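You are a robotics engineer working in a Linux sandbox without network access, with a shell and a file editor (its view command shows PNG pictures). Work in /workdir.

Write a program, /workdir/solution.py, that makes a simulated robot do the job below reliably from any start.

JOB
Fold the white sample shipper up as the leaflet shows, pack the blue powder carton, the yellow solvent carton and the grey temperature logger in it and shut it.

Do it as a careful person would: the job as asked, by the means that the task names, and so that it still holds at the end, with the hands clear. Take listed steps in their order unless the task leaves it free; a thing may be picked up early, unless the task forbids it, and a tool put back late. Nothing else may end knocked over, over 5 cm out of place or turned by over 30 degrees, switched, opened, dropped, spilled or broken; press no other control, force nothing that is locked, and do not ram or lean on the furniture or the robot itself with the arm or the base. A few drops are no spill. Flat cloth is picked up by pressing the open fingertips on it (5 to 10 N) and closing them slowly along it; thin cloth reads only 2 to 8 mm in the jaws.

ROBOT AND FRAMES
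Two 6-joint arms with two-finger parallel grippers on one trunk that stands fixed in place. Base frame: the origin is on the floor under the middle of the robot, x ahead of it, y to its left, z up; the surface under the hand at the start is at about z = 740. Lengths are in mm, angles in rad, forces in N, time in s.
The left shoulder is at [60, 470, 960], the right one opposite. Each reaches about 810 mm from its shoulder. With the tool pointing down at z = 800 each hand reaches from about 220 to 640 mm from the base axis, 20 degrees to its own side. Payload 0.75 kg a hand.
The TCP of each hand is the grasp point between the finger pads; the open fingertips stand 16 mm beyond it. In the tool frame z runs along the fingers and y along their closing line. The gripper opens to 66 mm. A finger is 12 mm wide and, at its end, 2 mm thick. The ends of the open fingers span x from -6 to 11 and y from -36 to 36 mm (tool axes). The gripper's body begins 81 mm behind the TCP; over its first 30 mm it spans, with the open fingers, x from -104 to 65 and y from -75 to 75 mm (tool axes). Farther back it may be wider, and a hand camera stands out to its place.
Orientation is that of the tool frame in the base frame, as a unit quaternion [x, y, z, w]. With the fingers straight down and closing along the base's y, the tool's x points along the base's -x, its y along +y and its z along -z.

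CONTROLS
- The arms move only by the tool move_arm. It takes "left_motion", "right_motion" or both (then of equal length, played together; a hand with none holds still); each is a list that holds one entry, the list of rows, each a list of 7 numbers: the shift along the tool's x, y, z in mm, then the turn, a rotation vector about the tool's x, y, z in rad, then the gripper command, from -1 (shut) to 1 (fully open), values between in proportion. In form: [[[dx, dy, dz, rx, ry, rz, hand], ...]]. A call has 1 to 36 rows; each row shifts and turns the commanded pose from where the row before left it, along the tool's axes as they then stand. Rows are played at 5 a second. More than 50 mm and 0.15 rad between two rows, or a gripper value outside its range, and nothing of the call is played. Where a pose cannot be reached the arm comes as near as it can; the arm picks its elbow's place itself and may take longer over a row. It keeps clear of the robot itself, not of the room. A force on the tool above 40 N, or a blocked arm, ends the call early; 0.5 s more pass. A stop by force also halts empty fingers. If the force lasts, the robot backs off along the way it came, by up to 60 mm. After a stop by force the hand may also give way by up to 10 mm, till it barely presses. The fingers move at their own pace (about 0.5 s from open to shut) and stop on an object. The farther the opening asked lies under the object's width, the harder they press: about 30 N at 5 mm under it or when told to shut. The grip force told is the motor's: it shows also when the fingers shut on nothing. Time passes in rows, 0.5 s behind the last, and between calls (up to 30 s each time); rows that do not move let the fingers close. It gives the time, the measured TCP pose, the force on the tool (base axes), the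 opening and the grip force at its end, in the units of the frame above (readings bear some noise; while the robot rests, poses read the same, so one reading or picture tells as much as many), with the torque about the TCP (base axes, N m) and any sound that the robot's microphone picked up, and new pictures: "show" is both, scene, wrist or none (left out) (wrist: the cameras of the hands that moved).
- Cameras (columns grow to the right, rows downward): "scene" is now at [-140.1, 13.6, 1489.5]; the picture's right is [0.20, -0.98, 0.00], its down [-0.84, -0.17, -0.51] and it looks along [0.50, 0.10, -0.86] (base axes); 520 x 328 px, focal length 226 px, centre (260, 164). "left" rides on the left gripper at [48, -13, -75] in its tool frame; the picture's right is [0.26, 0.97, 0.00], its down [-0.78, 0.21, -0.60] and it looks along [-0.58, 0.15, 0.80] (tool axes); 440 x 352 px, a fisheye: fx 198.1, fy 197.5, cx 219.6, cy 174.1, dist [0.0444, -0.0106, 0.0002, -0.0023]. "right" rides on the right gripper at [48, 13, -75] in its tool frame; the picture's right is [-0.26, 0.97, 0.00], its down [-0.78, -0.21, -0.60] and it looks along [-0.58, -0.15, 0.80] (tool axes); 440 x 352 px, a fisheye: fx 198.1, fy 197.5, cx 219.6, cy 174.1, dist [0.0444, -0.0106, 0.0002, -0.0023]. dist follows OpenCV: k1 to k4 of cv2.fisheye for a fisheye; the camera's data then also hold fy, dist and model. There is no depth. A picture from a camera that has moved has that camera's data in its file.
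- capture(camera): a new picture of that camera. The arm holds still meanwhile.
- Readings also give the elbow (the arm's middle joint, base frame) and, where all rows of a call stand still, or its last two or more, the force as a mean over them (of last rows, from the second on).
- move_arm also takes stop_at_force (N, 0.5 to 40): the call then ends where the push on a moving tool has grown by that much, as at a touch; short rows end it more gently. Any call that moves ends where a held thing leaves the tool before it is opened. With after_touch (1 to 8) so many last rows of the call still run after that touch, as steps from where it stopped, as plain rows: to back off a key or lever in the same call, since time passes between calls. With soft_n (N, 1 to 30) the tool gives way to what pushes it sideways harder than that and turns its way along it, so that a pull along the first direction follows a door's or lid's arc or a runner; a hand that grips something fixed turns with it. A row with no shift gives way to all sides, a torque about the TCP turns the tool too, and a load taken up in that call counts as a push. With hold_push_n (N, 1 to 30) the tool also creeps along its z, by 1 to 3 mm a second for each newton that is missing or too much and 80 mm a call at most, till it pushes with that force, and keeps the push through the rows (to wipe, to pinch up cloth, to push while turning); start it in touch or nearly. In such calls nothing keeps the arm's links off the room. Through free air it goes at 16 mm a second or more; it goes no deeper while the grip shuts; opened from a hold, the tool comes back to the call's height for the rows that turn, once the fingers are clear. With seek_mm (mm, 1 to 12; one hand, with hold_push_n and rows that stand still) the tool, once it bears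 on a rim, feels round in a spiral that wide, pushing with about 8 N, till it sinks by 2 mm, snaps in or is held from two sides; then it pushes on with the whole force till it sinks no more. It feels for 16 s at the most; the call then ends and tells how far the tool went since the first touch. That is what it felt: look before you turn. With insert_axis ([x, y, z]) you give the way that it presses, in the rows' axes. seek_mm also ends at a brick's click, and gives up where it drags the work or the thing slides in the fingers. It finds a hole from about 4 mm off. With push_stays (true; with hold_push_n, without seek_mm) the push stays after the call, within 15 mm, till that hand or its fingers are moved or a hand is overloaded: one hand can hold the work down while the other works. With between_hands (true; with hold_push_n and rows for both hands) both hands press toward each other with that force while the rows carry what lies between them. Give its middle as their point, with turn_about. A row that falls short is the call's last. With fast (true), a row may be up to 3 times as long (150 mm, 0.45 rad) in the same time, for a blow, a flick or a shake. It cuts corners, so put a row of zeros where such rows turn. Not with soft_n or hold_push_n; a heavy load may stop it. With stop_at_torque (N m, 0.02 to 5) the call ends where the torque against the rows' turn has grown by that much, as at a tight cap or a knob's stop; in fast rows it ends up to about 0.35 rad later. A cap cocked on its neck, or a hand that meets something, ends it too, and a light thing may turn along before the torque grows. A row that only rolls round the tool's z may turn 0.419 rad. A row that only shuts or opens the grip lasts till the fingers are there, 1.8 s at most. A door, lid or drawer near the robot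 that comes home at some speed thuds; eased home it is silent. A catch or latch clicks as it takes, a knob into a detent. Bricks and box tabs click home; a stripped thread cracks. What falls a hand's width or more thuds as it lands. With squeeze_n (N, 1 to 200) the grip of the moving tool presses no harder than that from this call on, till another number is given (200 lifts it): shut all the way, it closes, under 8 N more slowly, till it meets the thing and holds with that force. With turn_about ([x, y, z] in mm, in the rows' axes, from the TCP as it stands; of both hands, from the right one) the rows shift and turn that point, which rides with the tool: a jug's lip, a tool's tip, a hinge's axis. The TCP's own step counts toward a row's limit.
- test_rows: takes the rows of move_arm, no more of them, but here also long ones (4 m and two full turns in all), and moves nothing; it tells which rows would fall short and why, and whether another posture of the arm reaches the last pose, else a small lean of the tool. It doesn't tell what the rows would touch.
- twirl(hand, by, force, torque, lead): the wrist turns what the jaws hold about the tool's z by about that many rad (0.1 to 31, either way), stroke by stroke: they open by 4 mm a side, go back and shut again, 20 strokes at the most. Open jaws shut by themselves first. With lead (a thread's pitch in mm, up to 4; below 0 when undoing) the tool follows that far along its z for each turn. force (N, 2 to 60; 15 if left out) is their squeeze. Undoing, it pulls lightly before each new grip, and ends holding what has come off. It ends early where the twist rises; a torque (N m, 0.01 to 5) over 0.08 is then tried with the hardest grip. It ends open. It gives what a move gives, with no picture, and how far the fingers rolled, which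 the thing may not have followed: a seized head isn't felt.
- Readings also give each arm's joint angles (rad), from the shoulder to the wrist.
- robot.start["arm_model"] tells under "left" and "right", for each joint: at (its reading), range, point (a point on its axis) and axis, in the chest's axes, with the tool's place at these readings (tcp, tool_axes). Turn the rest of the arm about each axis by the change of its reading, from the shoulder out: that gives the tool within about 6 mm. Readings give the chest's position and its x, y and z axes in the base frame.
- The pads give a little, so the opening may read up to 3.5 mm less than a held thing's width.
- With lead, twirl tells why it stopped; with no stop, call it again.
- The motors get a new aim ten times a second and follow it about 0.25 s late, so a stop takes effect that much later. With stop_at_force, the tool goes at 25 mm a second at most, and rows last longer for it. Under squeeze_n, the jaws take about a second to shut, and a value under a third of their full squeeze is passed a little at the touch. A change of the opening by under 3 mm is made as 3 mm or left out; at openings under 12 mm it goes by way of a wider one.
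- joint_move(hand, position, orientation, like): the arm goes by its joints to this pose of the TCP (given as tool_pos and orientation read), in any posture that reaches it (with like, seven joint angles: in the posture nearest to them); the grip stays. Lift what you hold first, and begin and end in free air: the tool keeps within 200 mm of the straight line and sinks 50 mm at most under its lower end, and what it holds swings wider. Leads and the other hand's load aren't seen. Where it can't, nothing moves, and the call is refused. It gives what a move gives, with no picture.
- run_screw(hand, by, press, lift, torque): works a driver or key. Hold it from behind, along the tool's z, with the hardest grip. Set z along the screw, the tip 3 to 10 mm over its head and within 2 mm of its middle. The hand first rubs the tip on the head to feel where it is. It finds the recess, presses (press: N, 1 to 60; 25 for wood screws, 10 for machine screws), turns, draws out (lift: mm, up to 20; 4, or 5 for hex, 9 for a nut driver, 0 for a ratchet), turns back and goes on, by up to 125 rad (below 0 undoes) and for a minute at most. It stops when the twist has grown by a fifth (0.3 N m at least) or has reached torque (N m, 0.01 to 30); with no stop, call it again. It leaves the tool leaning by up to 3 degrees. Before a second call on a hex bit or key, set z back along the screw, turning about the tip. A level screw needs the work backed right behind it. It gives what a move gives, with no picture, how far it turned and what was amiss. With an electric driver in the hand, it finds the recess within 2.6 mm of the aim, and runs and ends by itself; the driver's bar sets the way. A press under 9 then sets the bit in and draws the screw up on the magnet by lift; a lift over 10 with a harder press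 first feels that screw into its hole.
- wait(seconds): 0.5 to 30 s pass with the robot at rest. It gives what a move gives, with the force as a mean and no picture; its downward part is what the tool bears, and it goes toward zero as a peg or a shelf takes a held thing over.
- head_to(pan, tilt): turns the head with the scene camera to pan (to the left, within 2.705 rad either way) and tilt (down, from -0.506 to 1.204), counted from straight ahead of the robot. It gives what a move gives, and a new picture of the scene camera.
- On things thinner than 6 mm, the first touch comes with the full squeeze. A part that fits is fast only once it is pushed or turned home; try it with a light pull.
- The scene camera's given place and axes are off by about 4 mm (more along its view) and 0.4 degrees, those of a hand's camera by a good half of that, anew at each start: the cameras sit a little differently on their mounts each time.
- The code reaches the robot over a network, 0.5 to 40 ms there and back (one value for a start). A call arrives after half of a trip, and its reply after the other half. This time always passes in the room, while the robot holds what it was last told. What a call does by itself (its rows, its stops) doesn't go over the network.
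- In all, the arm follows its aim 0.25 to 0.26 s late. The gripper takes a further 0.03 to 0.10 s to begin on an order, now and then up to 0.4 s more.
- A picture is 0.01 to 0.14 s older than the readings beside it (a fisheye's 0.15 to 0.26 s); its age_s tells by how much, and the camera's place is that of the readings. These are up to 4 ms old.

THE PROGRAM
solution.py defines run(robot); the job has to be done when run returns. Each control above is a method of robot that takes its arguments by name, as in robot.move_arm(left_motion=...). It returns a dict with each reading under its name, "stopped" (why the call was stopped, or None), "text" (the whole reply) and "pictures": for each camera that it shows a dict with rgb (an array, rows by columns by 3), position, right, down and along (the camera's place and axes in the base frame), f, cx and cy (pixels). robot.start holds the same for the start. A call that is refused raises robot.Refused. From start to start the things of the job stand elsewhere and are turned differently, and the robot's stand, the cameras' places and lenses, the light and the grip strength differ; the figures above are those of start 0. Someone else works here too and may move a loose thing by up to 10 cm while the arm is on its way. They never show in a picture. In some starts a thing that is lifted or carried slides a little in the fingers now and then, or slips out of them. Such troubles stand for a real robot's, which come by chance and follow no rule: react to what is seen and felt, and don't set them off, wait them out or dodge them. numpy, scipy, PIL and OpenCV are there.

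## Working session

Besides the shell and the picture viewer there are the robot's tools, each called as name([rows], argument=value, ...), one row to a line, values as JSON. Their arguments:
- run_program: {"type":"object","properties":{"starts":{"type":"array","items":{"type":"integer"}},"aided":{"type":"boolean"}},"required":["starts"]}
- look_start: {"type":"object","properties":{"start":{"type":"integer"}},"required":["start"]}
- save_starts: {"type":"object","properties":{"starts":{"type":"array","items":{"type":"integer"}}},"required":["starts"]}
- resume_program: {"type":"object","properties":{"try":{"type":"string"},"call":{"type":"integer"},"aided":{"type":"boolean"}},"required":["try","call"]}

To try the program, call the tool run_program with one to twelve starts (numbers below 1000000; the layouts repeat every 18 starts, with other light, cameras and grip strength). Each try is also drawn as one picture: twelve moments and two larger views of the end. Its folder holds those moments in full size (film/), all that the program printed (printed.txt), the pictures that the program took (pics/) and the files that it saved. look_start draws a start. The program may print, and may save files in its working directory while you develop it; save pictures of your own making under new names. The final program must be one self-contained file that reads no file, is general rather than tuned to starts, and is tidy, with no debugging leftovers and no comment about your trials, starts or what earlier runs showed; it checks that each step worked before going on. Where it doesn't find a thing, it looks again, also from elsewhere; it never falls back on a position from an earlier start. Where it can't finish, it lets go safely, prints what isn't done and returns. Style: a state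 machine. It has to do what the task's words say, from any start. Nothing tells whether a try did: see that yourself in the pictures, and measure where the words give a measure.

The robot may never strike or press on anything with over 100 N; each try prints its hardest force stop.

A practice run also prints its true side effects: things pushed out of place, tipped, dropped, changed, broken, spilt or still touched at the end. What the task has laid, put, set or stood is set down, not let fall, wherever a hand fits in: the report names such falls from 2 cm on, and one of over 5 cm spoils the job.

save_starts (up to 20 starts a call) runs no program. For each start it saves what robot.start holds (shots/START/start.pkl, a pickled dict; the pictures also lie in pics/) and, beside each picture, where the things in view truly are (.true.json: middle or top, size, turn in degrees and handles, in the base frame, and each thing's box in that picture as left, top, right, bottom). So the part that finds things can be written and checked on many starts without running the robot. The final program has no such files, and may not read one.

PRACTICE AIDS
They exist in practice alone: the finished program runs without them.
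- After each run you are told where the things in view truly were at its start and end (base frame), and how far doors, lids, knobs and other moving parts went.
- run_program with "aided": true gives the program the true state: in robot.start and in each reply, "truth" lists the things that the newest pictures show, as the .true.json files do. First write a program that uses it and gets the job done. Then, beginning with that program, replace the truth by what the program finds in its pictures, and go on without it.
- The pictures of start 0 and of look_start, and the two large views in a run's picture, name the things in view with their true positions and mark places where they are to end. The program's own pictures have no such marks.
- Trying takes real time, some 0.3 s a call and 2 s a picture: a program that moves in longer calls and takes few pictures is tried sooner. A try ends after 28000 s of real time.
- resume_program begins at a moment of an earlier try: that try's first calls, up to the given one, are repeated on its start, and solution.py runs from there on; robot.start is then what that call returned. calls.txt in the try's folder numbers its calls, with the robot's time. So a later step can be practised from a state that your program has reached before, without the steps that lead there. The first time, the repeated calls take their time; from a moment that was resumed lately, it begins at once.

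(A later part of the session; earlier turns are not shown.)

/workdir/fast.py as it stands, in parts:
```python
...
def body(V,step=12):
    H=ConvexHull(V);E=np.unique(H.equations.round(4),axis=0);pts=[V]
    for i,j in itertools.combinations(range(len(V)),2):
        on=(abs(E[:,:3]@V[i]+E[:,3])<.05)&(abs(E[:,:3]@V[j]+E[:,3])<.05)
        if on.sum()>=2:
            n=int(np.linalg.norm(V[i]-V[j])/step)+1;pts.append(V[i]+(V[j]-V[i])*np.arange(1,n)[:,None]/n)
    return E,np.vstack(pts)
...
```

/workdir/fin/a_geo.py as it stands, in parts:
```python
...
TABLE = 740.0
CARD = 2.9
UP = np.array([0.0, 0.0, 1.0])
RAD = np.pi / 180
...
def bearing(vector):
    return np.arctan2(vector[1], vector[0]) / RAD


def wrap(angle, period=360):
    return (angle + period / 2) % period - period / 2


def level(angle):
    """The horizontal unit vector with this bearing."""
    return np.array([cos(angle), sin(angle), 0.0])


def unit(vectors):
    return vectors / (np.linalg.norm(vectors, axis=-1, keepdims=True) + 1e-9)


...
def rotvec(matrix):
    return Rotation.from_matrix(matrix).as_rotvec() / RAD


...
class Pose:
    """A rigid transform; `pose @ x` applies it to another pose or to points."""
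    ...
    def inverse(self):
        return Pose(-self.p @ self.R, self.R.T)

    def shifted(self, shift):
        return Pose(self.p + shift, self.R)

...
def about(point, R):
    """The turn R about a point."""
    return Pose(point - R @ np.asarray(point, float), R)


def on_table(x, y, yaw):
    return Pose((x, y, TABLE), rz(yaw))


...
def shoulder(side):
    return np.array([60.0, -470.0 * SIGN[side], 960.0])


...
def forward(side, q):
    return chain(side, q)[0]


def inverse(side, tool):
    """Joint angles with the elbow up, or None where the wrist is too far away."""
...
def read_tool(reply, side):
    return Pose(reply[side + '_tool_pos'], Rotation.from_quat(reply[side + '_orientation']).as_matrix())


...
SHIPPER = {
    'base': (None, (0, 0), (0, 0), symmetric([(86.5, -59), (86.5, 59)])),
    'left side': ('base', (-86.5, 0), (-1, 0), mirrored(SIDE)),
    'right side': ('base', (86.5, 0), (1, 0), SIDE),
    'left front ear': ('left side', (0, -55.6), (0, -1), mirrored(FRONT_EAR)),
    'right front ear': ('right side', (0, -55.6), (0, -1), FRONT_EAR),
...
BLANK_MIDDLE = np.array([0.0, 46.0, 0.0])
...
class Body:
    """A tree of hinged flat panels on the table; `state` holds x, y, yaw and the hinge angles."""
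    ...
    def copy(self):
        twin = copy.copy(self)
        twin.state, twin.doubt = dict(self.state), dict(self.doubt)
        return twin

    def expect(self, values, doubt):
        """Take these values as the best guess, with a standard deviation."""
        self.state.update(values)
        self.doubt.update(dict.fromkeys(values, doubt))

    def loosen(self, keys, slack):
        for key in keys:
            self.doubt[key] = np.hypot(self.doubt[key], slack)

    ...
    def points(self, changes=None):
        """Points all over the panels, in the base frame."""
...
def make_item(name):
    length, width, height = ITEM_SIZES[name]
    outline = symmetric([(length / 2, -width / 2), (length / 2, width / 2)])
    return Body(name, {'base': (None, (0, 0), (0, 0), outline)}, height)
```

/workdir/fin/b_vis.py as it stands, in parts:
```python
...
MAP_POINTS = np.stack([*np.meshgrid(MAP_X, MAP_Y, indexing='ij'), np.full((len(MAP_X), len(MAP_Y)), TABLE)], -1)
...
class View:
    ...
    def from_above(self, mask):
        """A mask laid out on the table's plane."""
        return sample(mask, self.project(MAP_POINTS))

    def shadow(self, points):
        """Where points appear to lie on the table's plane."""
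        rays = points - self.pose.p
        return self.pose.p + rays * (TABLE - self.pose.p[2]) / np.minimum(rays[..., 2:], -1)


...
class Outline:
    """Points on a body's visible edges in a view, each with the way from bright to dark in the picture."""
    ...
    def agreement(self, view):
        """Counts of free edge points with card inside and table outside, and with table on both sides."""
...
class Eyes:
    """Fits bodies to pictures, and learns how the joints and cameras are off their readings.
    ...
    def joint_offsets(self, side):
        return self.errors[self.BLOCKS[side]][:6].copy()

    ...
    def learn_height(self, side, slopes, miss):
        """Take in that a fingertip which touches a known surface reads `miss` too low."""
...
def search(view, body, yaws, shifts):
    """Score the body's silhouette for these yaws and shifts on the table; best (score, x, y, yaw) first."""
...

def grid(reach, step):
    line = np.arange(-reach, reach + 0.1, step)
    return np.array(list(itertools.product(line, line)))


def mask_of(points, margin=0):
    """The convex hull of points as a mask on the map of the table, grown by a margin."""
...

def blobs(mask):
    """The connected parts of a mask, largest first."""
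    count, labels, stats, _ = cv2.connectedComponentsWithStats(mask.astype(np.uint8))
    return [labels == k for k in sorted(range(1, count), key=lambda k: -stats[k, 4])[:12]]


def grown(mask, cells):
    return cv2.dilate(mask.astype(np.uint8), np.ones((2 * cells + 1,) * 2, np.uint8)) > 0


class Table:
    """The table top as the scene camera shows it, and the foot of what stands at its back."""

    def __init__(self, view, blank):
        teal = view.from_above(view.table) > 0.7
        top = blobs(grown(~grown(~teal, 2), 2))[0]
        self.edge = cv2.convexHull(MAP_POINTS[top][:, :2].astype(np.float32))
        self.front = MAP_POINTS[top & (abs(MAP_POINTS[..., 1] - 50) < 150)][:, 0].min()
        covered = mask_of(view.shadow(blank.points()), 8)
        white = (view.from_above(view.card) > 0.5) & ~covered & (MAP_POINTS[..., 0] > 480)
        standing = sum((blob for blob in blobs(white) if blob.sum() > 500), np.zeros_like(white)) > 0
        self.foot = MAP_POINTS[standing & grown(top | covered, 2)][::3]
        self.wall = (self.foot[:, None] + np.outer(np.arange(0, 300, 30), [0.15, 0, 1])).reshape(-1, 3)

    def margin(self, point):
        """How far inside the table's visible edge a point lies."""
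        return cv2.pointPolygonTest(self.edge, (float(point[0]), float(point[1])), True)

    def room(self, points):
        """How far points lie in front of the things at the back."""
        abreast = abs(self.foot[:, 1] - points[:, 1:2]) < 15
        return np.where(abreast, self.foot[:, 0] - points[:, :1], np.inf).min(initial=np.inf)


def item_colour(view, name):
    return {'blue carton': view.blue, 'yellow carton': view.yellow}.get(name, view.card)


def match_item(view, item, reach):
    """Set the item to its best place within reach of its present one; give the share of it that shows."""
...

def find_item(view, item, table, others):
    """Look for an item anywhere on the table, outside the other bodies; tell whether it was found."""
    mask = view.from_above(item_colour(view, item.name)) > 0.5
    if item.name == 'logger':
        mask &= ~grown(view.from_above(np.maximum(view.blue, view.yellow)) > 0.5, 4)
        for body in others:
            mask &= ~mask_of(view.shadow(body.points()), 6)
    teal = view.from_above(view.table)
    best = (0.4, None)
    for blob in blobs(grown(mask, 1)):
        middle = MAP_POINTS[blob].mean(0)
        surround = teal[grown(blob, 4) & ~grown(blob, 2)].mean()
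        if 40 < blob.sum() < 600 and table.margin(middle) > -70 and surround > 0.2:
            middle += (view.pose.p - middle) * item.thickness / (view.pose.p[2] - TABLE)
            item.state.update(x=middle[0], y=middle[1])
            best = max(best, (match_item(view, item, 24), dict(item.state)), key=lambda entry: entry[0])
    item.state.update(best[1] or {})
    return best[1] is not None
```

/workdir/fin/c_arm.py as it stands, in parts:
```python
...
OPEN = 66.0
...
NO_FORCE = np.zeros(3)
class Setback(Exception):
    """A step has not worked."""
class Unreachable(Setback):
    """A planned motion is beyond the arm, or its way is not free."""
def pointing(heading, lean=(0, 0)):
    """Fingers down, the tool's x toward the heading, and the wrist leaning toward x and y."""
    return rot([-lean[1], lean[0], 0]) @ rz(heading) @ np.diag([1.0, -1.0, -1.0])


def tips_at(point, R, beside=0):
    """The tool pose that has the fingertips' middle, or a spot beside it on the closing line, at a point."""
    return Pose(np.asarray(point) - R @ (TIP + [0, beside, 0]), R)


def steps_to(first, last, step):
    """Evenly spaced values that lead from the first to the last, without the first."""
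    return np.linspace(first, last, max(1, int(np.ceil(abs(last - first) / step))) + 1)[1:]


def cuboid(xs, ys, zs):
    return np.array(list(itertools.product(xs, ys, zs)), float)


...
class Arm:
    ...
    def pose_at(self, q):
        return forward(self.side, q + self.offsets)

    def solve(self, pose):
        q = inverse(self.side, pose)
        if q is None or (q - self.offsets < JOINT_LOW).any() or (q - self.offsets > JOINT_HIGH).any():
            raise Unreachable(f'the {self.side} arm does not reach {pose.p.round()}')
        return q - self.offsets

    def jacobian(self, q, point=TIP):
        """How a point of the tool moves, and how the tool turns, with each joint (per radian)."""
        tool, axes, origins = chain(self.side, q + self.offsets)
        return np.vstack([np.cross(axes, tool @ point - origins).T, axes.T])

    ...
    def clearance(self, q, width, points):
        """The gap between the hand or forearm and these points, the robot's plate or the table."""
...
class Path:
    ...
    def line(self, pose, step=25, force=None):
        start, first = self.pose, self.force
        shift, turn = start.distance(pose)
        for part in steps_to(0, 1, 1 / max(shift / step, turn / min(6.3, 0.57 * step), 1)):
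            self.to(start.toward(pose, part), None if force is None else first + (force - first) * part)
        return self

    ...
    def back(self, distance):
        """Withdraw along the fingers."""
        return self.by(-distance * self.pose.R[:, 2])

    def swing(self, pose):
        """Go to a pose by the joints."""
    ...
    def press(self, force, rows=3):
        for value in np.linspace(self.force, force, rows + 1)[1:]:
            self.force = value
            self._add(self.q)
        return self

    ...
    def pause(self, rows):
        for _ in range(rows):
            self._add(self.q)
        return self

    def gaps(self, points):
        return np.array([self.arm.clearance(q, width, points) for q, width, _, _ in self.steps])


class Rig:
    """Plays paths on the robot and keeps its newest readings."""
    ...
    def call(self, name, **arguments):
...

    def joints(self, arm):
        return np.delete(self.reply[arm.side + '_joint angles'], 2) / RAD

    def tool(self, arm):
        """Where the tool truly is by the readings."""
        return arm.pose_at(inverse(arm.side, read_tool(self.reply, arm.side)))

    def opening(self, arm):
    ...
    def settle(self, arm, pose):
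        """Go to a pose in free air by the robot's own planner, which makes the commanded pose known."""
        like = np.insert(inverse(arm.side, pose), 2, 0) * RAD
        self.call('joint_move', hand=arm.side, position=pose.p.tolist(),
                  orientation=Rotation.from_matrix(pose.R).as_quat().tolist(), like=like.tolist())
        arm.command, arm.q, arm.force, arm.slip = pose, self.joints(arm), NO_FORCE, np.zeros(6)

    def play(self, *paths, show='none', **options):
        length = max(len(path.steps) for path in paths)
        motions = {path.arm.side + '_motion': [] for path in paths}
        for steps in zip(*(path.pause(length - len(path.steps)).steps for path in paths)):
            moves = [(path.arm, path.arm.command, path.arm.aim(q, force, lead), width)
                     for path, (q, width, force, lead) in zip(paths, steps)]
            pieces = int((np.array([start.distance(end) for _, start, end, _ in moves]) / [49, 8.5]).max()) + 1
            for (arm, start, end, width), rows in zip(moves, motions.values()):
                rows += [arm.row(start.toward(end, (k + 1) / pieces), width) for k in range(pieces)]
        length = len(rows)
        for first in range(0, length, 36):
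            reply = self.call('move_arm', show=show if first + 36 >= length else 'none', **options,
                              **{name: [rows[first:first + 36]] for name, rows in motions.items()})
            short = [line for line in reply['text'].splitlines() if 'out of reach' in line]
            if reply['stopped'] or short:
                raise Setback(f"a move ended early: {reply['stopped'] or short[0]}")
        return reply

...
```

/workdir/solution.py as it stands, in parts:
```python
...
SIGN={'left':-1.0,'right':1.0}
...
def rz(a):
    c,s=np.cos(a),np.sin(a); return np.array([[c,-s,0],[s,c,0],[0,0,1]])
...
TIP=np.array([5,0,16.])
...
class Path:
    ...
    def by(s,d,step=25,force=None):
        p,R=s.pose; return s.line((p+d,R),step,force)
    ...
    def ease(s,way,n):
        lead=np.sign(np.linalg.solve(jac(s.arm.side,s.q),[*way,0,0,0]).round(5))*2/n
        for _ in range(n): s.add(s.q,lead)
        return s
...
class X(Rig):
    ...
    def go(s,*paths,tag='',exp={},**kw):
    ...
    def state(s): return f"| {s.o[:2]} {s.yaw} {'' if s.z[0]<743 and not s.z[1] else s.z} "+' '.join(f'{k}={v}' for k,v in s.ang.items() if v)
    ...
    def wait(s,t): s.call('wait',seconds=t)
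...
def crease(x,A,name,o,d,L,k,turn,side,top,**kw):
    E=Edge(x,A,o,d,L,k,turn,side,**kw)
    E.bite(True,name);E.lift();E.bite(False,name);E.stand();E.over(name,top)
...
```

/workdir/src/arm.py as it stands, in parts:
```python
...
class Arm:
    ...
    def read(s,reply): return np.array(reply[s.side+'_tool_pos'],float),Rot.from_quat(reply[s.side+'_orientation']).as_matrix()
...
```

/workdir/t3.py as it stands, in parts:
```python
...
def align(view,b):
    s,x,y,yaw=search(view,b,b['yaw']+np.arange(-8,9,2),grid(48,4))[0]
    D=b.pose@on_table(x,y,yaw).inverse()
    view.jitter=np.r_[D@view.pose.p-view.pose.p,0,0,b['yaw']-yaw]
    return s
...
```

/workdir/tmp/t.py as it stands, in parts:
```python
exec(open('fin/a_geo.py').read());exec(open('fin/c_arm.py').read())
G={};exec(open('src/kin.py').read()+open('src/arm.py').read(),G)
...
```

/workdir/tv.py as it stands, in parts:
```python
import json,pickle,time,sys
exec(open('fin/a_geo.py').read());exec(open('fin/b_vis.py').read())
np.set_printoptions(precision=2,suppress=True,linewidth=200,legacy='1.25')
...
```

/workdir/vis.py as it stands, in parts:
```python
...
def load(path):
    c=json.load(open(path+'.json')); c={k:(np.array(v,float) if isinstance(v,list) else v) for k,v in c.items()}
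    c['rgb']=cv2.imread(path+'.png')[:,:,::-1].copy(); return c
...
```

```bash
cd /workdir && python3 - <<'E'
s=open('fin/c_arm.py').read()
s=s.replace('''    def joints(self, arm):
        return np.delete(self.reply[arm.side + '_joint angles'], 2) / RAD

    def tool(self, arm):
        """Where the tool truly is by the readings."""
        return arm.pose_at(inverse(arm.side, read_tool(self.reply, arm.side)))
''','''    def joints(self, arm):
        return np.delete(self.reply[arm.side + '_joint angles'], 2) / RAD

    def tool(self, arm):
        """Where the tool truly is, by the readings."""
        return arm.pose_at(self.joints(arm))
''')
s=s.replace("like = np.insert(inverse(arm.side, pose), 2, 0) * RAD","like = np.insert(arm.solve(pose), 2, 0) * RAD")
s=s.replace('''    def play(self, *paths''','''    def regain(self, arm, width):
        """After a move that ended early: set the opening, draw back from wherever the hand is, and settle."""
        tool, grip = read_tool(self.reply, arm.side), 2 * width / OPEN - 1
        away = unit(tool.R[2] - UP) * 15 * (tool.p[2] < TABLE + 190)
        rows = [[0, 0, 0, 0, 0, 0, grip]] * 4 + [[*away.tolist(), 0, 0, 0, grip]] * 5
        self.call('move_arm', squeeze_n=200, **{arm.side + '_motion': [rows]})
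        arm.width = width
        try:
            self.settle(arm, read_tool(self.reply, arm.side).shifted(12 * UP))
        except Unreachable:
            self.settle(arm, arm.rest)

    def play(self, *paths''')
open('fin/c_arm.py','w').write(s)
E
python3 - <<'E'
import pickle,numpy as np
exec(open('/workdir/fin/a_geo.py').read())
st,LOG=pickle.load(open('/workdir/runs/003_start2/log.pkl','rb'))
D=[]
for h,_,_,r in LOG:
    if h+'_joint angles' in r:
        a=forward(h,np.delete(r[h+'_joint angles'],2)/RAD);b=read_tool(r,h);D.append([*(a.p-b.p),*rotvec(a.R@b.R.T)])
print(len(D),np.mean(D,0).round(2),np.std(D,0).round(2))
print(Rotation.from_quat([0.83,0.491,-0.157,0.215]).as_matrix().round(2))
E
cat > fin/d_cell.py <<'E'
# ---------------------------------------------------------------------------- looking and moving about

HEAD_PANS, HEAD_TILT = (0.1, -0.3, 0.5), 0.9
POSE_KEYS = ('x', 'y', 'yaw')


class Workcell:
    """What is known of the things on the table, and the looks and moves that all steps share."""

    def __init__(self, robot):
        self.rig = Rig(robot)
        self.left, self.right = self.rig.arms
        self.eyes = Eyes(robot.start)
        self.box = Body('shipper', SHIPPER, CARD)
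        self.items = {}
        self.table = None

    def views(self, reply):
        return {camera: self.eyes.view(camera, picture) for camera, picture in reply['pictures'].items()}

    def look(self, *paths):
        """Play the paths, let the arms come to rest and take pictures."""
        length = max(len(path.steps) for path in paths) + 3
        return self.views(self.rig.play(*(path.pause(length - len(path.steps)) for path in paths), show='both'))

    def overview(self, pan=HEAD_PANS[0]):
        return self.views(self.rig.call('head_to', pan=pan, tilt=HEAD_TILT))['scene']

    def vantage_views(self):
        """Views of the table from one place after another."""
        for pan in HEAD_PANS:
            yield self.overview(pan)
        for arm, x in itertools.product(self.rig.arms[::-1], (300, 450)):
            place = Pose((x, -270 * arm.sign, 960), pointing(110 * -arm.sign))
            view = self.look(self.route(arm, place))[arm.side]
            self.withdraw()
            yield view

    def track(self, views, guesses=({},), slack=4):
        """Fit the shipper to the views, from each guess at some of its hinges, and keep the best fit."""
        trials = []
        for guess in guesses:
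            box = self.box.copy()
            box.loosen(('x', 'y'), slack)
            box.loosen(['yaw'], slack / 2)
            box.loosen(box.hinges, 0.5)
            box.expect(guess, 6)
            matched = self.eyes.fit(box, list(views.values()))
            against = sum(Outline(view, box).agreement(view)[1] for view in views.values())
            trials.append((matched - 2 * against, box))
        score, box = max(trials, key=lambda trial: trial[0])
        if score < 15:
            raise Setback('the shipper is not where it was expected')
        self.box = box

    def find_box(self, view, reach, turn):
        """Search for the shipper within a reach and a turn of where it was expected."""
        found = search(view, self.box, self.box['yaw'] + np.arange(-turn, turn + 1, 5), grid(reach, 6))
        if not found or found[0][0] < 10:
            raise Setback('the shipper is not to be seen')
        self.box.expect(dict(zip(POSE_KEYS, found[0][1:])), 6)
        self.track({view.camera: view})

    def find_items(self, names):
        """Find these items on the table, looking from elsewhere for those that do not show."""
        missing = list(names)
        for view in self.vantage_views():
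            for name in list(missing):
                item = make_item(name)
                if find_item(view, item, self.table, self.box):
                    self.items[name] = item
                    missing.remove(name)
            if not missing:
                return
        raise Setback(f'the {missing[0]} is not to be seen')

    def viewpoints(self, arm, count):
        """Poses, as unlike each other as can be, from which a hand's camera sees the blank."""
        middle, mount = self.box.pose @ BLANK_MIDDLE, self.eyes.mounts[arm.side]
        home, obstacles, options = bearing(shoulder(arm.side) - middle), self.obstacles(arm), []
        leans = [(0, 0)] + [25 * level(home + turn)[:2] for turn in (-90, 0, 90, 180)]
        for distance, turn, lean in itertools.product((230, 310, 400, 480), range(-105, 106, 35), leans):
            R = pointing(home + turn, lean)
            pose = Pose(middle - R @ (mount.R[:, 2] * distance + mount.p), R)
            try:
                q = arm.solve(pose)
            except Unreachable:
                continue
            if pose.p[2] > TABLE + 90 and arm.clearance(q, OPEN, obstacles) > 40:
                options.append((distance, q, pose))
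        options = [option for option in options if option[0] <= options[min(len(options) - 1, 30)][0]]
        chosen = options[:1]
        while len(chosen) < min(count, len(options)):
            chosen.append(max(options, key=lambda option: min(
                np.linalg.norm((option[1] - other[1]) * [3, 2, 2, 1, 1, 0.5]) for other in chosen)))
        return [pose for _, _, pose in sorted(chosen, key=lambda option: option[1][5])]

    def calibrate(self, count):
        """Learn the errors of joints and cameras from views of the flat blank."""
        views = []
        for arm in self.rig.arms:
            for pose in self.viewpoints(arm, count):
                reply = self.rig.play(self.route(arm, pose, OPEN).pause(3), show='wrist')
                views.append(self.views(reply)[arm.side])
            self.withdraw()
        before, scene = self.box.pose, self.overview()
        self.track({'scene': scene})
        if max(self.box.pose.distance(before)) > 5:
            raise Setback('the blank has moved')
        views = [view for view in views if align(view, self.box)]
        self.box.expect({key: self.box[key] for key in POSE_KEYS}, 20)
        self.eyes.fit(self.box, [scene] + views, (14, 10, 6, 3, 2, 2), learn=True)
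        self.take_offsets()

    def take_offsets(self):
        for arm in self.rig.arms:
            arm.offsets = self.eyes.joint_offsets(arm.side)

    def feel(self, arm, height, beside=0):
        """Learn from a fingertip that rests on a surface of known height."""
        tool, corners = self.rig.tool(arm), cuboid((0, 10), (beside - 1, beside + 1), (16,))
        lowest = corners[(tool @ corners)[:, 2].argmin()]
        miss = TABLE + height - (tool @ lowest)[2]
        if abs(miss) < 10:
            self.eyes.learn_height(arm.side, arm.jacobian(self.rig.joints(arm), lowest)[2] * RAD, miss)
            self.take_offsets()

    def obstacles(self, arm, besides=None):
        other = self.left if arm is self.right else self.right
        things = [item.points() for name, item in self.items.items() if name != besides]
        raised = self.box.points()
        return np.vstack([other.points(), self.table.wall, raised[raised[:, 2] > TABLE + 6], *things])

    def route(self, arm, goal, width=None):
        """A free path through the air."""
        start, obstacles, best = arm.path().pose, self.obstacles(arm), (0, None)
        width = arm.width if width is None else width
        detours = [[], [goal.shifted(60 * UP)], [start.shifted(60 * UP)], [start.shifted(60 * UP), goal.shifted(60 * UP)],
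                   [Pose(goal @ [0, 0, -70], goal.R)], [start.shifted(130 * UP), goal.shifted(130 * UP)],
                   [arm.rest], [start.shifted(60 * UP), arm.rest, Pose(goal @ [0, 0, -70], goal.R)]]
        at_ends = min(arm.clearance(q, width, obstacles) for q in (arm.q, arm.solve(goal)))
        for detour in detours:
            path = arm.path().grip(width)
            try:
                for pose in detour + [goal]:
                    path.swing(pose)
            except Unreachable:
                continue
            gap = path.gaps(obstacles).min()
            if gap >= min(20, at_ends - 1):
                return path
            best = max(best, (gap, path), key=lambda entry: entry[0])
        if best[1] is None:
            raise Unreachable(f'the {arm.side} hand has no free way to {goal.p.round()}')
        return best[1]

    def withdraw(self):
        """Take both hands to their places of rest."""
        away = [arm for arm in self.rig.arms if max(arm.path().pose.distance(arm.rest)) > 30]
        if away:
            self.rig.play(*(self.route(arm, arm.rest) for arm in away))

    def over(self, point, heading, lean=(0, 0), beside=0):
        """A pose with the fingers down, given in the box frame."""
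        return self.box.pose @ tips_at(point, pointing(heading, lean), beside)

    def hold_down(self, arm, spot, heading, lean, push=20):
        """Press the card on the table with the shut fingertips."""
        at = lambda height: self.over((*spot, height), heading, lean)
        self.track(self.look(self.route(arm, at(70), 0)))
        self.rig.play(arm.path().line(at(15)).line(at(CARD), 6).press(-push * UP), squeeze_n=200)

    def lift_off(self, *arms):
        self.rig.play(*(arm.path().press(NO_FORCE, 2).back(60) for arm in arms))
E
```

```text
35 [ 0.2   0.01 -0.24 -0.02 -0.    0.01] [0.32 0.33 0.47 0.08 0.06 0.08]
[[ 0.47  0.88 -0.05]
 [ 0.75 -0.43 -0.51]
 [-0.47  0.2  -0.86]]
```

```bash
cd /workdir && python3 - <<'E'
s=open('fin/b_vis.py').read()
s=s.replace('''def grid(reach, step):''','''def align(view, body):
    """Shift a hand camera's view so that it roughly agrees with the body; tell whether it shows the body."""
    found = search(view, body, body['yaw'] + np.arange(-8, 9, 2), grid(48, 4))
    if not found or found[0][0] < 12:
        return False
    _, x, y, yaw = found[0]
    moved = body.pose @ (on_table(x, y, yaw).inverse() @ view.pose.p)
    view.jitter = np.r_[moved - view.pose.p, 0, 0, body['yaw'] - yaw]
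    return True


def grid(reach, step):''')
a=s.index('class Table:');b=s.index('def item_colour')
s=s[:a]+'''class Table:
    """The table top as the scene camera shows it, and what stands at its back."""

    def __init__(self, view, blank):
        covered = mask_of(view.shadow(blank.points()), 8)
        teal = view.from_above(view.table) > 0.7
        top = blobs(grown(~grown(~teal, 2), 2) | covered)[0]
        self.edge = cv2.convexHull(MAP_POINTS[top & ~covered][:, :2].astype(np.float32))
        self.front = self.edge[:, 0, 0].min()
        white = (view.from_above(view.card) > 0.5) & ~covered & (MAP_POINTS[..., 0] > 480)
        standing = sum((blob for blob in blobs(white) if blob.sum() > 500), np.zeros_like(white)) > 0
        foot = MAP_POINTS[standing & grown(top, 2)][::3]
        self.back = foot[abs(foot[:, 1] - 50) < 250, 0].min(initial=self.front + 420)
        self.wall = (foot[:, None] + np.outer(np.arange(0, 300, 30), [0.15, 0, 1])).reshape(-1, 3)

    def margin(self, point):
        """How far inside the table's visible edge a point lies."""
        return cv2.pointPolygonTest(self.edge, (float(point[0]), float(point[1])), True)


'''+s[b:]
s=s.replace('''def find_item(view, item, table, others):
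    """Look for an item anywhere on the table, outside the other bodies; tell whether it was found."""''','''def find_item(view, item, table, box):
    """Look for an item anywhere on the table; tell whether it was found."""''')
s=s.replace('''        for body in others:
            mask &= ~mask_of(view.shadow(body.points()), 6)
''','''        mask &= ~footprint(view, box, 6)
''')
s=s.replace('''def blobs(mask):''','''def footprint(view, body, margin):
    """The part of the table's map that a body hides."""
    frames = body.frames()
    return np.any([mask_of(view.shadow(frames[panel] @ rim), margin) for panel, (rim, _, _) in body.rims.items()], 0)


def blobs(mask):''')
s=s.replace("covered = mask_of(view.shadow(blank.points()), 8)","covered = footprint(view, blank, 8)")
open('fin/b_vis.py','w').write(s)
E
cat > fin/e_ops.py <<'E'
# ---------------------------------------------------------------------------- handling card and items

SPRING_BACK = 0.6
SETTING_TIME = 8
RIM_Y, RIM_Z = -55.6, 46.0


class SideWall:
    """Raises a side wall off the table, with the outer finger of an open hand on its far edge.

    The edge is too thin to get under, so the finger first grips it by friction and lifts it as far
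    as it will go. That leaves a gap, and the next pass takes the wall all the way over.
    """

    LENGTH, WIDTH, SQUEEZE, CREASE_TORQUE, Y = 43.5, 46, 4, 100, 15

    def __init__(self, cell, arm):
        self.cell, self.rig, self.arm = cell, cell.rig, arm
        self.panel, self.floor = arm.side + ' side', 0.0

    def finger(self, out, up, width=WIDTH, lean=8):
        """The pose with the outer fingertip so far out from the crease and above the table."""
        sign = self.arm.sign
        return self.cell.over((sign * (86.5 + out), self.Y, self.floor + up), -90, (sign * lean, 0), -sign * width / 2)

    def force(self, angle, inward, around):
        """A force along the wall toward its crease, and round the crease."""
        out = self.arm.sign * level(self.cell.box['yaw'])
        return around * (UP * cos(angle) - out * sin(angle)) - inward * (out * cos(angle) + UP * sin(angle))

    def tip(self):
        """How far out and how high the outer fingertip is."""
        spot = self.rig.tool(self.arm) @ (TIP - [0, self.arm.sign * self.rig.opening(self.arm) / 2, 0])
        x, _, z = self.cell.box.pose.inverse() @ spot
        return abs(x) - 86.5, z

    def bite(self):
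        """Set the finger on the table and close it against the edge."""
        edge = self.LENGTH * cos(self.cell.box[self.panel])
        path = self.arm.path().grip(self.WIDTH).line(self.finger(edge + 7, 12)).line(self.finger(edge + 7, -1), 4)
        self.rig.play(path.press(-2 * UP, 2), squeeze_n=200)
        self.cell.feel(self.arm, 0, -self.arm.sign * (self.WIDTH / 2 + 1))
        self.floor = self.tip()[1]
        path = self.arm.path().grip(0).line(self.finger(edge + 1, 0), 2, self.force(0, 2 * self.SQUEEZE, -2.5))
        self.rig.play(path.pause(2), squeeze_n=self.SQUEEZE)

    def lift(self):
        path = self.arm.path().ease(UP, 3)
        for angle in (1, 3, 7, 13, 21, 30, 38, 45):
            around = self.CREASE_TORQUE / self.LENGTH * min(1, angle / 8) * max(0, 1 - angle / 40)
            path.line(self.finger(self.LENGTH * cos(angle), self.LENGTH * sin(angle)),
                      force=self.force(0, 2 * self.SQUEEZE, around))
        self.rig.play(path.pause(8))
        self.rig.play(self.arm.path().grip(OPEN).press(NO_FORCE, 2), squeeze_n=200)

    def turn_over(self, top=136):
        start, out = self.cell.box[self.panel], self.tip()[0]
        width, gap = min(self.rig.opening(self.arm) - 1, 50), self.LENGTH * sin(start)
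        radius = min(np.hypot(out, gap), self.LENGTH + 2) - 1
        path = self.arm.path().grip(width).line(self.finger(out, 0, width), force=self.force(0, 4, -1)).ease(UP, 2)
        for angle in (start + 2, start + 6, *steps_to(start + 6, max(78, start + 8), 8)):
            pose = self.finger(radius * cos(angle), radius * sin(angle) - gap, width, np.interp(angle, (25, 70), (8, 25)))
            path.line(pose, force=self.force(angle, 4 * max(0, 1 - angle / 50), self.CREASE_TORQUE / self.LENGTH))
        radius = self.LENGTH - 10
        behind = lambda angle: self.finger(radius * cos(angle), radius * sin(angle) + 1.5 - 1.5 * cos(angle), 20, 25)
        path.grip(20).line(behind(84), 6)
        for angle in steps_to(84, top, 7):
            path.line(behind(angle), force=self.force(angle, 0, self.CREASE_TORQUE / radius))
        self.rig.play(path, squeeze_n=200)
        self.rig.wait(SETTING_TIME)
        path, rest = self.arm.path(), SPRING_BACK * top
        for angle in steps_to(top, rest - 20, 14):
            path.line(behind(angle), force=self.force(angle, 0, self.CREASE_TORQUE / radius * max(0, angle - rest) / (top - rest)))
        self.rig.play(path)

    def work(self):
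        """Make passes until the wall stands."""
        hover = lambda: self.finger(self.LENGTH + 7, 55)
        self.cell.track(self.cell.look(self.cell.route(self.arm, hover(), self.WIDTH)))
        for _ in range(7):
            if self.cell.box[self.panel] > 70:
                return
            self.bite()
            if self.cell.box[self.panel] < 5:
                self.lift()
                angles = (0, 10, 22)
            else:
                self.turn_over()
                angles = (5, 25, 50, 80)
            views = self.cell.look(self.arm.path().grip(self.WIDTH).line(hover()))
            self.cell.track(views, [{self.panel: angle} for angle in angles])
        raise Setback(f'the {self.panel} stays down')


class Pinch:
    """A grip on a panel by its faces: where, which way the fingers point on the blank, and which is on top."""

    def __init__(self, cell, arm, panel, spot, way, flip):
        self.cell, self.arm, self.panel = cell, arm, panel
        axes = np.array([np.cross(UP * flip, level(way)), UP * flip, level(way)]).T
        self.grip = tips_at((*spot, CARD / 2), axes)

    def pose(self, changes=None, back=0):
        return self.cell.box.frames(changes)[self.panel] @ self.grip @ Pose((0, 0, -back))

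    def take(self, width, carried=Pose()):
        """Slide the open fingers over the panel and shut them; `carried` is how the box is off the table."""
        cell, arm = self.cell, self.arm
        route = cell.route(arm, carried @ self.pose(back=45), width)
        if max(carried.distance(Pose())) > 0:
            cell.rig.play(route)
        else:
            cell.track(cell.look(route))
        cell.rig.play(arm.path().line(carried @ self.pose(), 12).grip(0, 5), squeeze_n=200)
        if not 0.8 < cell.rig.opening(arm) < 5:
            raise Setback(f'the {self.panel} is not between the fingers')

    def release(self):
        """Open, draw back and look."""
        return self.cell.look(self.arm.path().grip(20, 3).back(45))

    def fold(self, top, posture):
        """Bend the panel far over till its crease has set, and let it go at its new rest."""
        cell, path = self.cell, self.arm.path()
        start, rest = cell.box[self.panel], SPRING_BACK * top
        path.line(self.pose(posture), 6)
        for angle in steps_to(start, top, 6):
            path.line(self.pose({**posture, self.panel: angle}))
        cell.rig.play(path)
        cell.rig.wait(SETTING_TIME)
        path = self.arm.path()
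        for angle in steps_to(top, rest - 4, 6):
            path.line(self.pose({**posture, self.panel: angle}))
        cell.rig.play(path)
        cell.box.loosen(posture, 3)
        cell.track(self.release(), [{self.panel: angle} for angle in (rest - 2, rest - 30, start)])


class Carry:
    """Takes an item by its long faces and sets it down at the first of some goals that can be reached."""

    LEANS = (0, 15, -15, 30, -30, 40, -40, 50, -50)

    def __init__(self, cell, arm, item, goals, height):
        self.cell, self.arm, self.item, self.height = cell, arm, item, height
        self.obstacles = cell.obstacles(arm, item.name)
        depth = min(10, item.thickness - 13)
        for lean, self.width, heading in itertools.product(self.LEANS, (60, 46), (0, 180)):
            self.grip = tips_at((-10 * sin(lean), 0, depth + 5 * abs(sin(lean))), pointing(heading, (lean, 0)))
            if self.possible(self.descent):
                for self.goal in goals:
                    if self.possible(self.transfer):
                        return
        raise Unreachable(f'the {arm.side} hand cannot move the {item.name}')

    def hover(self):
        return self.item.pose @ self.grip @ Pose((0, 0, -60))

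    def possible(self, plan):
        try:
            path = self.arm.path().swing(self.hover())
            del path.steps[:]
            return plan(path).gaps(self.obstacles).min() > 1.5
        except Unreachable:
            return False

    def descent(self, path):
        return path.grip(self.width).line(self.hover()).line(self.item.pose @ self.grip, 14).pause(1)

    def transfer(self, path, goal=None):
        goal = goal or self.goal
        above = lambda pose: Pose((*pose.p[:2], TABLE + self.height), pose.R) @ self.grip
        path.grip(ITEM_SIZES[self.item.name][1] + 7).line(above(self.item.pose), 16).line(above(goal), 30)
        return path.line(goal @ self.grip, 12).pause(1)

    def gripped(self):
        return abs(self.cell.rig.opening(self.arm) + 1.5 - ITEM_SIZES[self.item.name][1]) < 5

    def run(self):
        cell, rig, arm, item = self.cell, self.cell.rig, self.arm, self.item
        view, yaw = cell.look(cell.route(arm, self.hover(), self.width))[arm.side], item['yaw']
        if match_item(view, item, 21) < 0.5:
            raise Setback(f'the {item.name} is not where it was')
        item.state['yaw'] = yaw + wrap(item['yaw'] - yaw, 180)
        rig.play(self.descent(arm.path()).grip(0, 5), squeeze_n=200)
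        if not self.gripped():
            raise Setback(f'the {item.name} is not between the fingers')
        path = self.transfer(arm.path())
        path.steps = [(q, 0, force, lead) for q, _, force, lead in path.steps]
        rig.play(path)
        if not self.gripped():
            raise Setback(f'the {item.name} has slipped out')
        item.state.update(x=self.goal.p[0], y=self.goal.p[1], yaw=bearing(self.goal.R[:, 0]))
        return cell.look(arm.path().grip(ITEM_SIZES[item.name][1] + 7, 3).back(70))
E
cat > fin/f_job.py <<'E'
# ---------------------------------------------------------------------------- the job

class State(enum.Enum):
    """The steps of the job; each value says what is left undone if the job ends there."""

    SURVEY = 'finding the blank'
    CALIBRATE = 'calibrating the arms'
    CLEAR = 'moving the items out of the way'
    PLACE = 'bringing the blank between the hands'
    SIDES = 'raising the sides'
    FRONT_EARS = 'folding the front ears in'
    BACK_EARS = 'folding the back ears in'
    FRONT_WALL = 'raising the front wall'
    LOCK = 'locking the inner wall'
    LID = 'raising the lid'
    TUCKS = 'folding the wings and the flap'
    PACK = 'packing the items'
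    SHUT = 'shutting the lid'
    CHECK = 'checking the shipper'
    DONE = 'nothing'


PARKING_Y = -205
SLOTS = {'logger': 0, 'blue carton': -45, 'yellow carton': 45}
ROLLED = {'left side': 89, 'right side': 89, 'left front ear': 89, 'right front ear': 89,
          'front wall': 90, 'wall top': 86, 'inner wall': 94}


class Job(Workcell):
    """One method for each state; it does its step, checks it and gives the next state."""

    def __init__(self, robot):
        super().__init__(robot)
        self.packed, self.holding_tray = [], False

    # ------------------------------------------------------------------------ getting ready

    def survey(self):
        for arm in self.rig.arms:
            self.rig.settle(arm, arm.rest)
        for pan in HEAD_PANS:
            view = self.overview(pan)
            self.box.expect({'x': 420, 'y': 200, 'yaw': 0}, 200)
            try:
                self.find_box(view, 260, 180)
            except Setback:
                continue
            self.table = Table(view, self.box)
            return State.CALIBRATE
        raise Setback('the blank is not to be seen')

    def calibrate_arms(self):
        self.calibrate(3)
        return State.CLEAR

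    def crowded(self, point, name):
        return any(np.linalg.norm(other.pose.p - point) < 78 for other in self.items.values() if other.name != name)

    def parked(self, item):
        return item.points()[:, 1].max() < PARKING_Y and item['x'] > 280 and not self.crowded(item.pose.p, item.name)

    def free_places(self, item, xs, ys):
        spots = [(x, y) for y in ys for x in xs
                 if self.table.margin((x, y)) > 36 and not self.crowded((x, y, TABLE), item.name)]
        return [on_table(x, y, yaw) for x, y in spots[:8] for yaw in (0, 180, 30, 210, -30, 150)]

    def clear(self):
        self.find_items(SLOTS)
        in_the_way = [item for item in self.items.values() if not self.parked(item)]
        if not in_the_way:
            return State.PLACE
        item = min(in_the_way, key=lambda item: item['y'])
        try:
            carry = Carry(self, self.right, item, self.free_places(item, range(310, 600, 15), (-244, -330)), 42)
        except Unreachable:
            carry = Carry(self, self.left, item, self.free_places(item, range(300, 460, 30), (-30, 20)), 42)
        carry.run()
        self.withdraw()
        return State.CLEAR

    def drag(self, goal):
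        """Draw the blank's middle to a goal with one fingertip."""
        shift = goal - self.box.pose @ BLANK_MIDDLE
        spot = BLANK_MIDDLE + self.box.pose.R.T @ unit(shift) * 55
        self.hold_down(self.left, spot[:2], 180 - self.box['yaw'], (0, 0), 10)
        self.feel(self.left, CARD)
        self.rig.play(self.left.path().by(shift, 18).pause(2))
        self.box.expect({'x': self.box['x'] + shift[0], 'y': self.box['y'] + shift[1]}, 20)
        self.lift_off(self.left)
        self.find_box(self.overview(), 60, 30)

    def stroke(self, goal, turn):
        """Turn the blank with a fingertip of each hand while its middle goes to a goal."""
        def tips(arm, part, height):
            middle = self.box.pose @ BLANK_MIDDLE * (1 - part) + goal * part
            spot = middle - arm.sign * 75 * level(90 + turn * (part - 0.5)) + UP * height
            return tips_at(spot, pointing(180, (0, -20 * arm.sign)))

        arms = self.rig.arms
        self.track(self.look(*(self.route(arm, tips(arm, 0, 70), 0) for arm in arms)))
        self.rig.play(*(arm.path().line(tips(arm, 0, 15)).line(tips(arm, 0, CARD), 6) for arm in arms))
        self.rig.play(*(arm.path().press(-10 * UP) for arm in arms), squeeze_n=200)
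        for arm in arms:
            self.feel(arm, CARD)
        travel = np.linalg.norm(goal - self.box.pose @ BLANK_MIDDLE) + abs(turn) * 75 * RAD
        paths = [arm.path() for arm in arms]
        for part, path in itertools.product(steps_to(0, travel, 9) / travel, paths):
            drag = unit(tips(path.arm, part, 0).p - tips(path.arm, part - 0.01, 0).p)
            path.to(tips(path.arm, part, CARD), 3 * drag - 10 * UP)
        self.rig.play(*(path.pause(2) for path in paths))
        yaw = self.box['yaw'] + turn
        self.box.expect(dict(zip(POSE_KEYS, (*(goal - rz(yaw) @ BLANK_MIDDLE)[:2], yaw))), 8)
        views = self.look(*(arm.path().press(NO_FORCE, 2).back(70) for arm in arms))
        self.find_box(views['scene'], 24, 15)
        self.track(views)

    def slide(self, x, y, yaw):
        """Bring the blank to a station while its middle panels still lie flat."""
        goal = on_table(x, y, yaw) @ BLANK_MIDDLE
        turning_place = np.array([np.clip(self.table.back - 245, 310, 430), 45, TABLE])
        for _ in range(8):
            middle, turn = self.box.pose @ BLANK_MIDDLE, wrap(yaw - self.box['yaw'])
            strokes = np.ceil(abs(turn) / 62)
            target = turning_place if strokes > 1 else goal
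            if abs(turn) < 4 and np.linalg.norm(goal - middle) < 9:
                return self.withdraw()
            if np.linalg.norm(target - middle) > 110:
                self.withdraw()
                self.drag(turning_place)
            else:
                self.stroke(target, turn / max(strokes, 1))
        raise Setback('the blank does not follow the fingertips')

    def sides_station(self):
        return np.clip(self.table.back - 255, 335, 400), 0, -55

    def place(self):
        self.slide(*self.sides_station())
        self.calibrate(5)
        return State.SIDES

    # ------------------------------------------------------------------------ the tray

    def sides(self):
        for worker, holder in (self.rig.arms, self.rig.arms[::-1]):
            if self.box[worker.side + ' side'] < 70:
                self.slide(*self.sides_station())
                self.hold_down(holder, (holder.sign * 25, SideWall.Y), 90 + 90 * holder.sign, (holder.sign * 15, 0), 22)
                SideWall(self, worker).work()
                self.lift_off(holder)
                self.withdraw()
        return State.FRONT_EARS

    def ears(self, worker, end, y, flips):
        for sign, side, flip in zip((-1, 1), SIGN, flips):
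            ear = f'{side} {end} ear'
            if self.box[ear] < 72:
                pinch = Pinch(self, worker, ear, (sign * 111.5, y), 90 + 90 * sign, flip)
                pinch.take(30)
                pinch.fold(150, {side + ' side': 85})
                if self.box[ear] < 72:
                    raise Setback(f'the {ear} has sprung back')

    def front_ears(self):
        self.slide(370, -22, 0)
        self.hold_down(self.left, (0, 130), 90, (0, 20))
        self.ears(self.right, 'front', -89, (1, 1))
        self.lift_off(self.left)
        self.withdraw()
        return State.BACK_EARS

    def back_ears(self):
        self.slide(370, 40, 0)
        self.hold_down(self.right, (0, -90), -90, (0, -25))
        self.ears(self.left, 'back', 86, (1, 1))
        self.lift_off(self.right)
        self.withdraw()
        return State.FRONT_WALL

    def rock(self, top=45):
        """Tip the blank up by its left side, so that the table bends the front wall and leaves it raised."""
        pinch = Pinch(self, self.left, 'left side', (-108, 15), -30, 1)
        pinch.take(30)
        hinge = self.box.pose @ np.array([0, -59, 0])
        tipped = lambda angle: about(hinge, rot(level(self.box['yaw']) * angle)) @ pinch.pose()
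        for first, last, rows in ((0, top, 25), (top, 0, 0)):
            path = self.left.path()
            for angle in steps_to(first, last, 4):
                path.line(tipped(angle))
            self.rig.play(path.pause(rows))
        self.track(pinch.release(), [{'front wall': angle} for angle in (0, 15, 28)])

    def front_wall(self):
        """Push the front wall up, roll the inner wall over it and bring its tabs to their slots."""
        self.slide(370, 40, 0)
        if self.box['front wall'] < 12:
            self.rock()
        if self.box['front wall'] < 12:
            raise Setback('the front wall stays down')
        self.hold_down(self.left, (0, 45), 90, (0, 30))
        arm, in_box = self.right, self.box.pose.R
        finger = lambda y, z, width, lean=0: self.over((0, y, z), 180, (0, -lean), width / 2)
        under = lambda angle, width, lean: finger(-63 - np.interp(angle, (0, 40), (86, 79)) * cos(angle),
                                                  1 + np.interp(angle, (0, 40), (86, 79)) * sin(angle), width, lean)
        start = max(3, min(self.box['front wall'], 50) - 14)
        self.track(self.look(self.route(arm, finger(-180, 70, 0, 25), 0)))
        path = arm.path().line(finger(-180, 25, 0, 25)).line(under(start, 0, 25), 10)
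        for angle in steps_to(start, 88, 7):
            width, lean = np.interp(angle, (55, 88), (0, 46)), np.interp(angle, (35, 88), (25, 0))
            path.grip(width).line(under(angle, width, lean), force=in_box @ [0, 1.5 * sin(angle), 1.5 * cos(angle)])
        path.grip(OPEN)
        for angle in range(0, 91, 15):
            y, z = -60 + angle / 45 + 35 * sin(angle) - 1.5 * cos(angle), 44.4 + 35 * cos(angle) + 1.5 * sin(angle)
            path.line(finger(y, z, OPEN), force=in_box @ [0, 3 * cos(angle), -3 * sin(angle)])
        for angle in range(10, 51, 10):
            y, z = -52.5 + 36 * cos(angle) + 1.5 * sin(angle), 44.4 - 36 * sin(angle) + 1.5 * cos(angle)
            width = min(OPEN, y - np.interp(angle, (0, 30, 50), (-88, -90, -74)))
            path.grip(width).line(finger(y, z, width), force=in_box @ [0, -5 * sin(angle), -5 * cos(angle)])
        self.rig.play(path.grip(38).line(finger(-28, 10, 38), 3, in_box @ [0, -2, -4]).pause(2))
        self.rig.play(arm.path().grip(30).line(finger(-32, 10, 30), force=NO_FORCE).grip(0).line(finger(-50.7, 10, 9.7), 2).pause(4))
        if not 6 < self.rig.opening(arm) < 13:
            raise Setback('the inner wall is not folded against the front wall')
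        path = arm.path().ease(-UP, 2).pause(2)
        for push in (8, 15, 21):
            path.line(finger(-50.7, 10 - push / 4, 9.7), 1, -push * UP).pause(3)
        self.rig.play(path, squeeze_n=8)
        self.rig.play(arm.path().grip(30, 3).press(NO_FORCE, 3), squeeze_n=200)
        self.lift_off(arm, self.left)
        self.box.expect(ROLLED, 3)
        self.withdraw()
        return State.LOCK

    def press_rim(self):
        """Press on the top of the front wall, which drives the tabs home."""
        at = lambda z: self.over((0, RIM_Y, z), 180)
        self.track(self.look(self.route(self.right, at(RIM_Z + 45), 0)))
        path = self.right.path().line(at(RIM_Z + 10)).line(at(RIM_Z + 1), 3)
        for push in (6, 12, 20):
            path.line(at(RIM_Z + 1 - push / 8), force=-push * UP).pause(2)
        self.rig.play(path)
        self.lift_off(self.right)

    def lock(self):
        self.press_rim()
        if self.rig.clicks < 2:
            raise Setback('the tabs have not clicked home')
        self.box.expect(ROLLED, 1)
        return State.LID

    # ------------------------------------------------------------------------ the lid

    def on_wall(self, z=20):
        return self.over((0, RIM_Y, z), 180)

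    def move_tray(self, x, y, yaw):
        """Pinch the front wall with the right hand, and slide the tray to a station."""
        arm = self.right
        if not self.holding_tray:
            self.track(self.look(self.route(arm, self.on_wall(85), 36)))
            self.rig.play(arm.path().line(self.on_wall(), 12).grip(0, 4), squeeze_n=200)
            if not 6 < self.rig.opening(arm) < 13:
                raise Setback('the front wall is not between the fingers')
            self.holding_tray = True
        self.box.expect({'x': x, 'y': y, 'yaw': self.box['yaw'] + wrap(yaw - self.box['yaw'])}, 2)
        self.track(self.look(arm.path().press(-4 * UP, 1).line(self.on_wall(), 10)))

    def let_tray_go(self):
        self.rig.play(self.right.path().grip(30, 3).press(NO_FORCE, 1).back(65))
        self.holding_tray = False

    def wing(self, sign):
        side = 'left' if sign < 0 else 'right'
        return Pinch(self, self.left, side + ' wing', (sign * 109, 181), -90 - 28 * sign, -1)

    def lid(self):
        """Tip the tray to get the lid off the table, take it by a wing, raise it and fold that wing."""
        self.move_tray(385, 10, 32)
        edge = self.box.pose @ np.array([0, -60.5, 0])
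        tipped = lambda angle: about(edge, rot(level(self.box['yaw']) * angle))
        path, pinch, start = self.right.path().press(NO_FORCE, 1), self.wing(1), self.box['back wall']
        for angle in steps_to(0, 22, 3):
            path.line(tipped(angle) @ self.on_wall())
        self.rig.play(path)
        pinch.take(56, tipped(22))
        left, right = self.left.path(), self.right.path()
        for part in steps_to(0, 1, 0.06):
            tilt = tipped(22 * max(0, 1 - 2 * part))
            left.to(tilt @ pinch.pose({'back wall': start + (90 - start) * part}))
            right.to(tilt @ self.on_wall(), -4 * part * UP)
        self.rig.play(left, right)
        self.rig.wait(6)
        path = self.left.path()
        for angle in steps_to(90, 52, 5):
            path.line(pinch.pose({'back wall': angle}))
        self.rig.play(path)
        self.box.expect({'back wall': 44}, 5)
        pinch.fold(153, {'back wall': 52})
        return State.TUCKS

    def tucks(self):
        flap = Pinch(self, self.left, 'flap', (-45, 232), -49, -1)
        for pinch, top, wall, station in ((self.wing(1), 153, 52, (385, 10, 32)), (self.wing(-1), 153, 52, (395, 0, -42)),
                                          (flap, 103, 46, (395, 0, -42))):
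            if self.box[pinch.panel] < SPRING_BACK * top - 16:
                if abs(wrap(station[2] - self.box['yaw'])) > 10 or not self.holding_tray:
                    self.rig.play(self.route(self.left, self.left.rest))
                    self.move_tray(*station)
                pinch.take(50)
                pinch.fold(top, {'back wall': wall})
                return State.TUCKS
        self.rig.play(self.route(self.left, self.left.rest))
        self.move_tray(385, -30, 0)
        self.let_tray_go()
        self.withdraw()
        return State.PACK

    def pack(self):
        waiting = [name for name in SLOTS if name not in self.packed]
        if not waiting:
            return State.SHUT
        self.find_items(waiting)
        name = waiting[0]
        goals = [self.box.pose @ Pose((SLOTS[name], 2, CARD), rz(yaw)) for yaw in (90, -90)]
        self.track(Carry(self, self.right, self.items[name], goals, 56).run())
        self.packed.append(name)
        self.withdraw()
        return State.PACK

    def shut(self):
        """Bring the lid down with the left hand and tuck the flap in with the right."""
        left, right, rig = self.left, self.right, self.rig

        def outside(panel, y, changes, gap=0):
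            return self.box.pose.inverse() @ (self.box.frames(changes)[panel] @ np.array([0, y, -gap]))

        def on_lid(wall, lid, lean=40, width=55, gap=0):
            return self.over(outside('lid', 150, {'back wall': wall, 'lid': lid}, gap), 180, (0, lean), -width / 2 - 2)

        def on_flap(lid, flap, gap=0):
            return self.over(outside('flap', 231, {'back wall': 90, 'lid': lid, 'flap': flap}, gap), 180, (0, -42), 2)

        on_rim = lambda back, z: self.over((0, RIM_Y - back, z), 180, (0, -52), -2)
        on_top = lambda y, z: self.over((0, y, z), 180, (0, -20))
        wall, lid = self.box['back wall'] - 3, self.box['lid']
        behind = self.over((0, 230, 85), 180, (0, 69))
        self.track(self.look(self.route(right, on_rim(10, 90), 0), self.route(left, behind, 0)))
        in_box = self.box.pose.R
        rig.play(right.path().line(on_rim(0, 56)).line(on_rim(0, RIM_Z), 4).press(-20 * UP))
        path = left.path().line(on_lid(wall, lid, 69, 0, 2), 12)
        for part in steps_to(0, 1, 0.125):
            path.line(on_lid(wall + (90 - wall) * part, lid + (10 - lid) * part, 69 - 24 * part, 0))
        for angle in steps_to(10, 58, 5.5):
            width, lean = np.interp(angle, (10, 40), (0, 55)), np.interp(angle, (10, 40), (45, 40))
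            path.grip(width).line(on_lid(90, angle, lean, width), force=in_box @ [0, -3 * cos(angle), -3 * sin(angle)])
        rig.play(path)
        rig.play(right.path().press(NO_FORCE, 2).line(on_rim(8, 52), 4).line(on_rim(40, 56)))
        rig.play(left.path().line(on_lid(90, 65), 2, -3 * UP).pause(2))
        path = right.path().line(on_flap(65, 50, 14)).line(on_flap(65, 58), 5)
        for angle in steps_to(58, 112, 7):
            path.line(on_flap(65, angle), force=in_box @ [0, 5, 0])
        rig.play(path)
        lowering, tucking = left.path(), right.path()
        for angle in steps_to(65, 76, 2.2):
            lowering.to(on_lid(90, angle))
            tucking.to(on_flap(angle, 112 - 0.6 * (angle - 65)))
        rig.play(lowering, tucking)
        path = right.path().press(NO_FORCE, 2).by(in_box @ [0, -20, 12], 7).line(on_top(-50, 100)).line(on_top(-35, 75))
        rig.play(path.line(on_top(-38, 49), 5, -6 * UP).pause(4))
        self.lift_off(left)
        self.lift_off(right)
        self.box.expect({'back wall': 89, 'lid': 91, 'flap': 88}, 4)
        self.withdraw()
        return State.CHECK

    def check(self):
        self.rig.wait(5)
        self.track({'scene': self.overview()})
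        return State.DONE

    # ------------------------------------------------------------------------ the state machine

    def let_go(self):
        """Open whatever pinches, and draw both hands back."""
        self.holding_tray = False
        for arm in self.rig.arms:
            opening = self.rig.opening(arm)
            self.rig.regain(arm, min(OPEN, opening + 16) if opening > 0.8 else 0)

    def recover(self):
        self.let_go()
        if self.table is not None:
            self.withdraw()
            self.find_box(self.overview(), 110, 40)

    def run(self):
        steps = {State.SURVEY: self.survey, State.CALIBRATE: self.calibrate_arms, State.CLEAR: self.clear,
                 State.PLACE: self.place, State.SIDES: self.sides, State.FRONT_EARS: self.front_ears,
                 State.BACK_EARS: self.back_ears, State.FRONT_WALL: self.front_wall, State.LOCK: self.lock,
                 State.LID: self.lid, State.TUCKS: self.tucks, State.PACK: self.pack, State.SHUT: self.shut,
                 State.CHECK: self.check}
        self.state, visits, upset = getattr(self, 'state', State.SURVEY), collections.Counter(), False
        while self.state is not State.DONE and visits[self.state] < 12:
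            visits[self.state] += 1
            try:
                if upset:
                    self.recover()
                self.state, upset = steps[self.state](), False
            except Setback as setback:
                print(f'Setback while {self.state.value}: {setback}.')
                upset = True
        if self.state is State.DONE:
            print('The shipper is folded, packed and shut.')
        else:
            self.let_go()
            print(f'Not done: {self.state.value} and all that follows.')


def run(robot):
    Job(robot).run()
E
cat > b.sh <<'E'
#!/bin/bash
# ./b.sh            -> final program ; ./b.sh "OPTS" -> practice build with harness
cd /workdir; : > solution.py
for f in fin/[a-f]_*.py; do [ -s solution.py ] && printf '\n\n' >> solution.py; cat $f >> solution.py; done
if [ -n "$1" ]; then printf '\n\nOPT = dict(%s)\n' "$1" >> solution.py; cat harness.py >> solution.py; fi
python3 -c "import ast;ast.parse(open('solution.py').read())" && wc -l solution.py
E
chmod +x b.sh; cp solution.py tmp/old_solution.py; ./b.sh
```

```text
1745 solution.py
```

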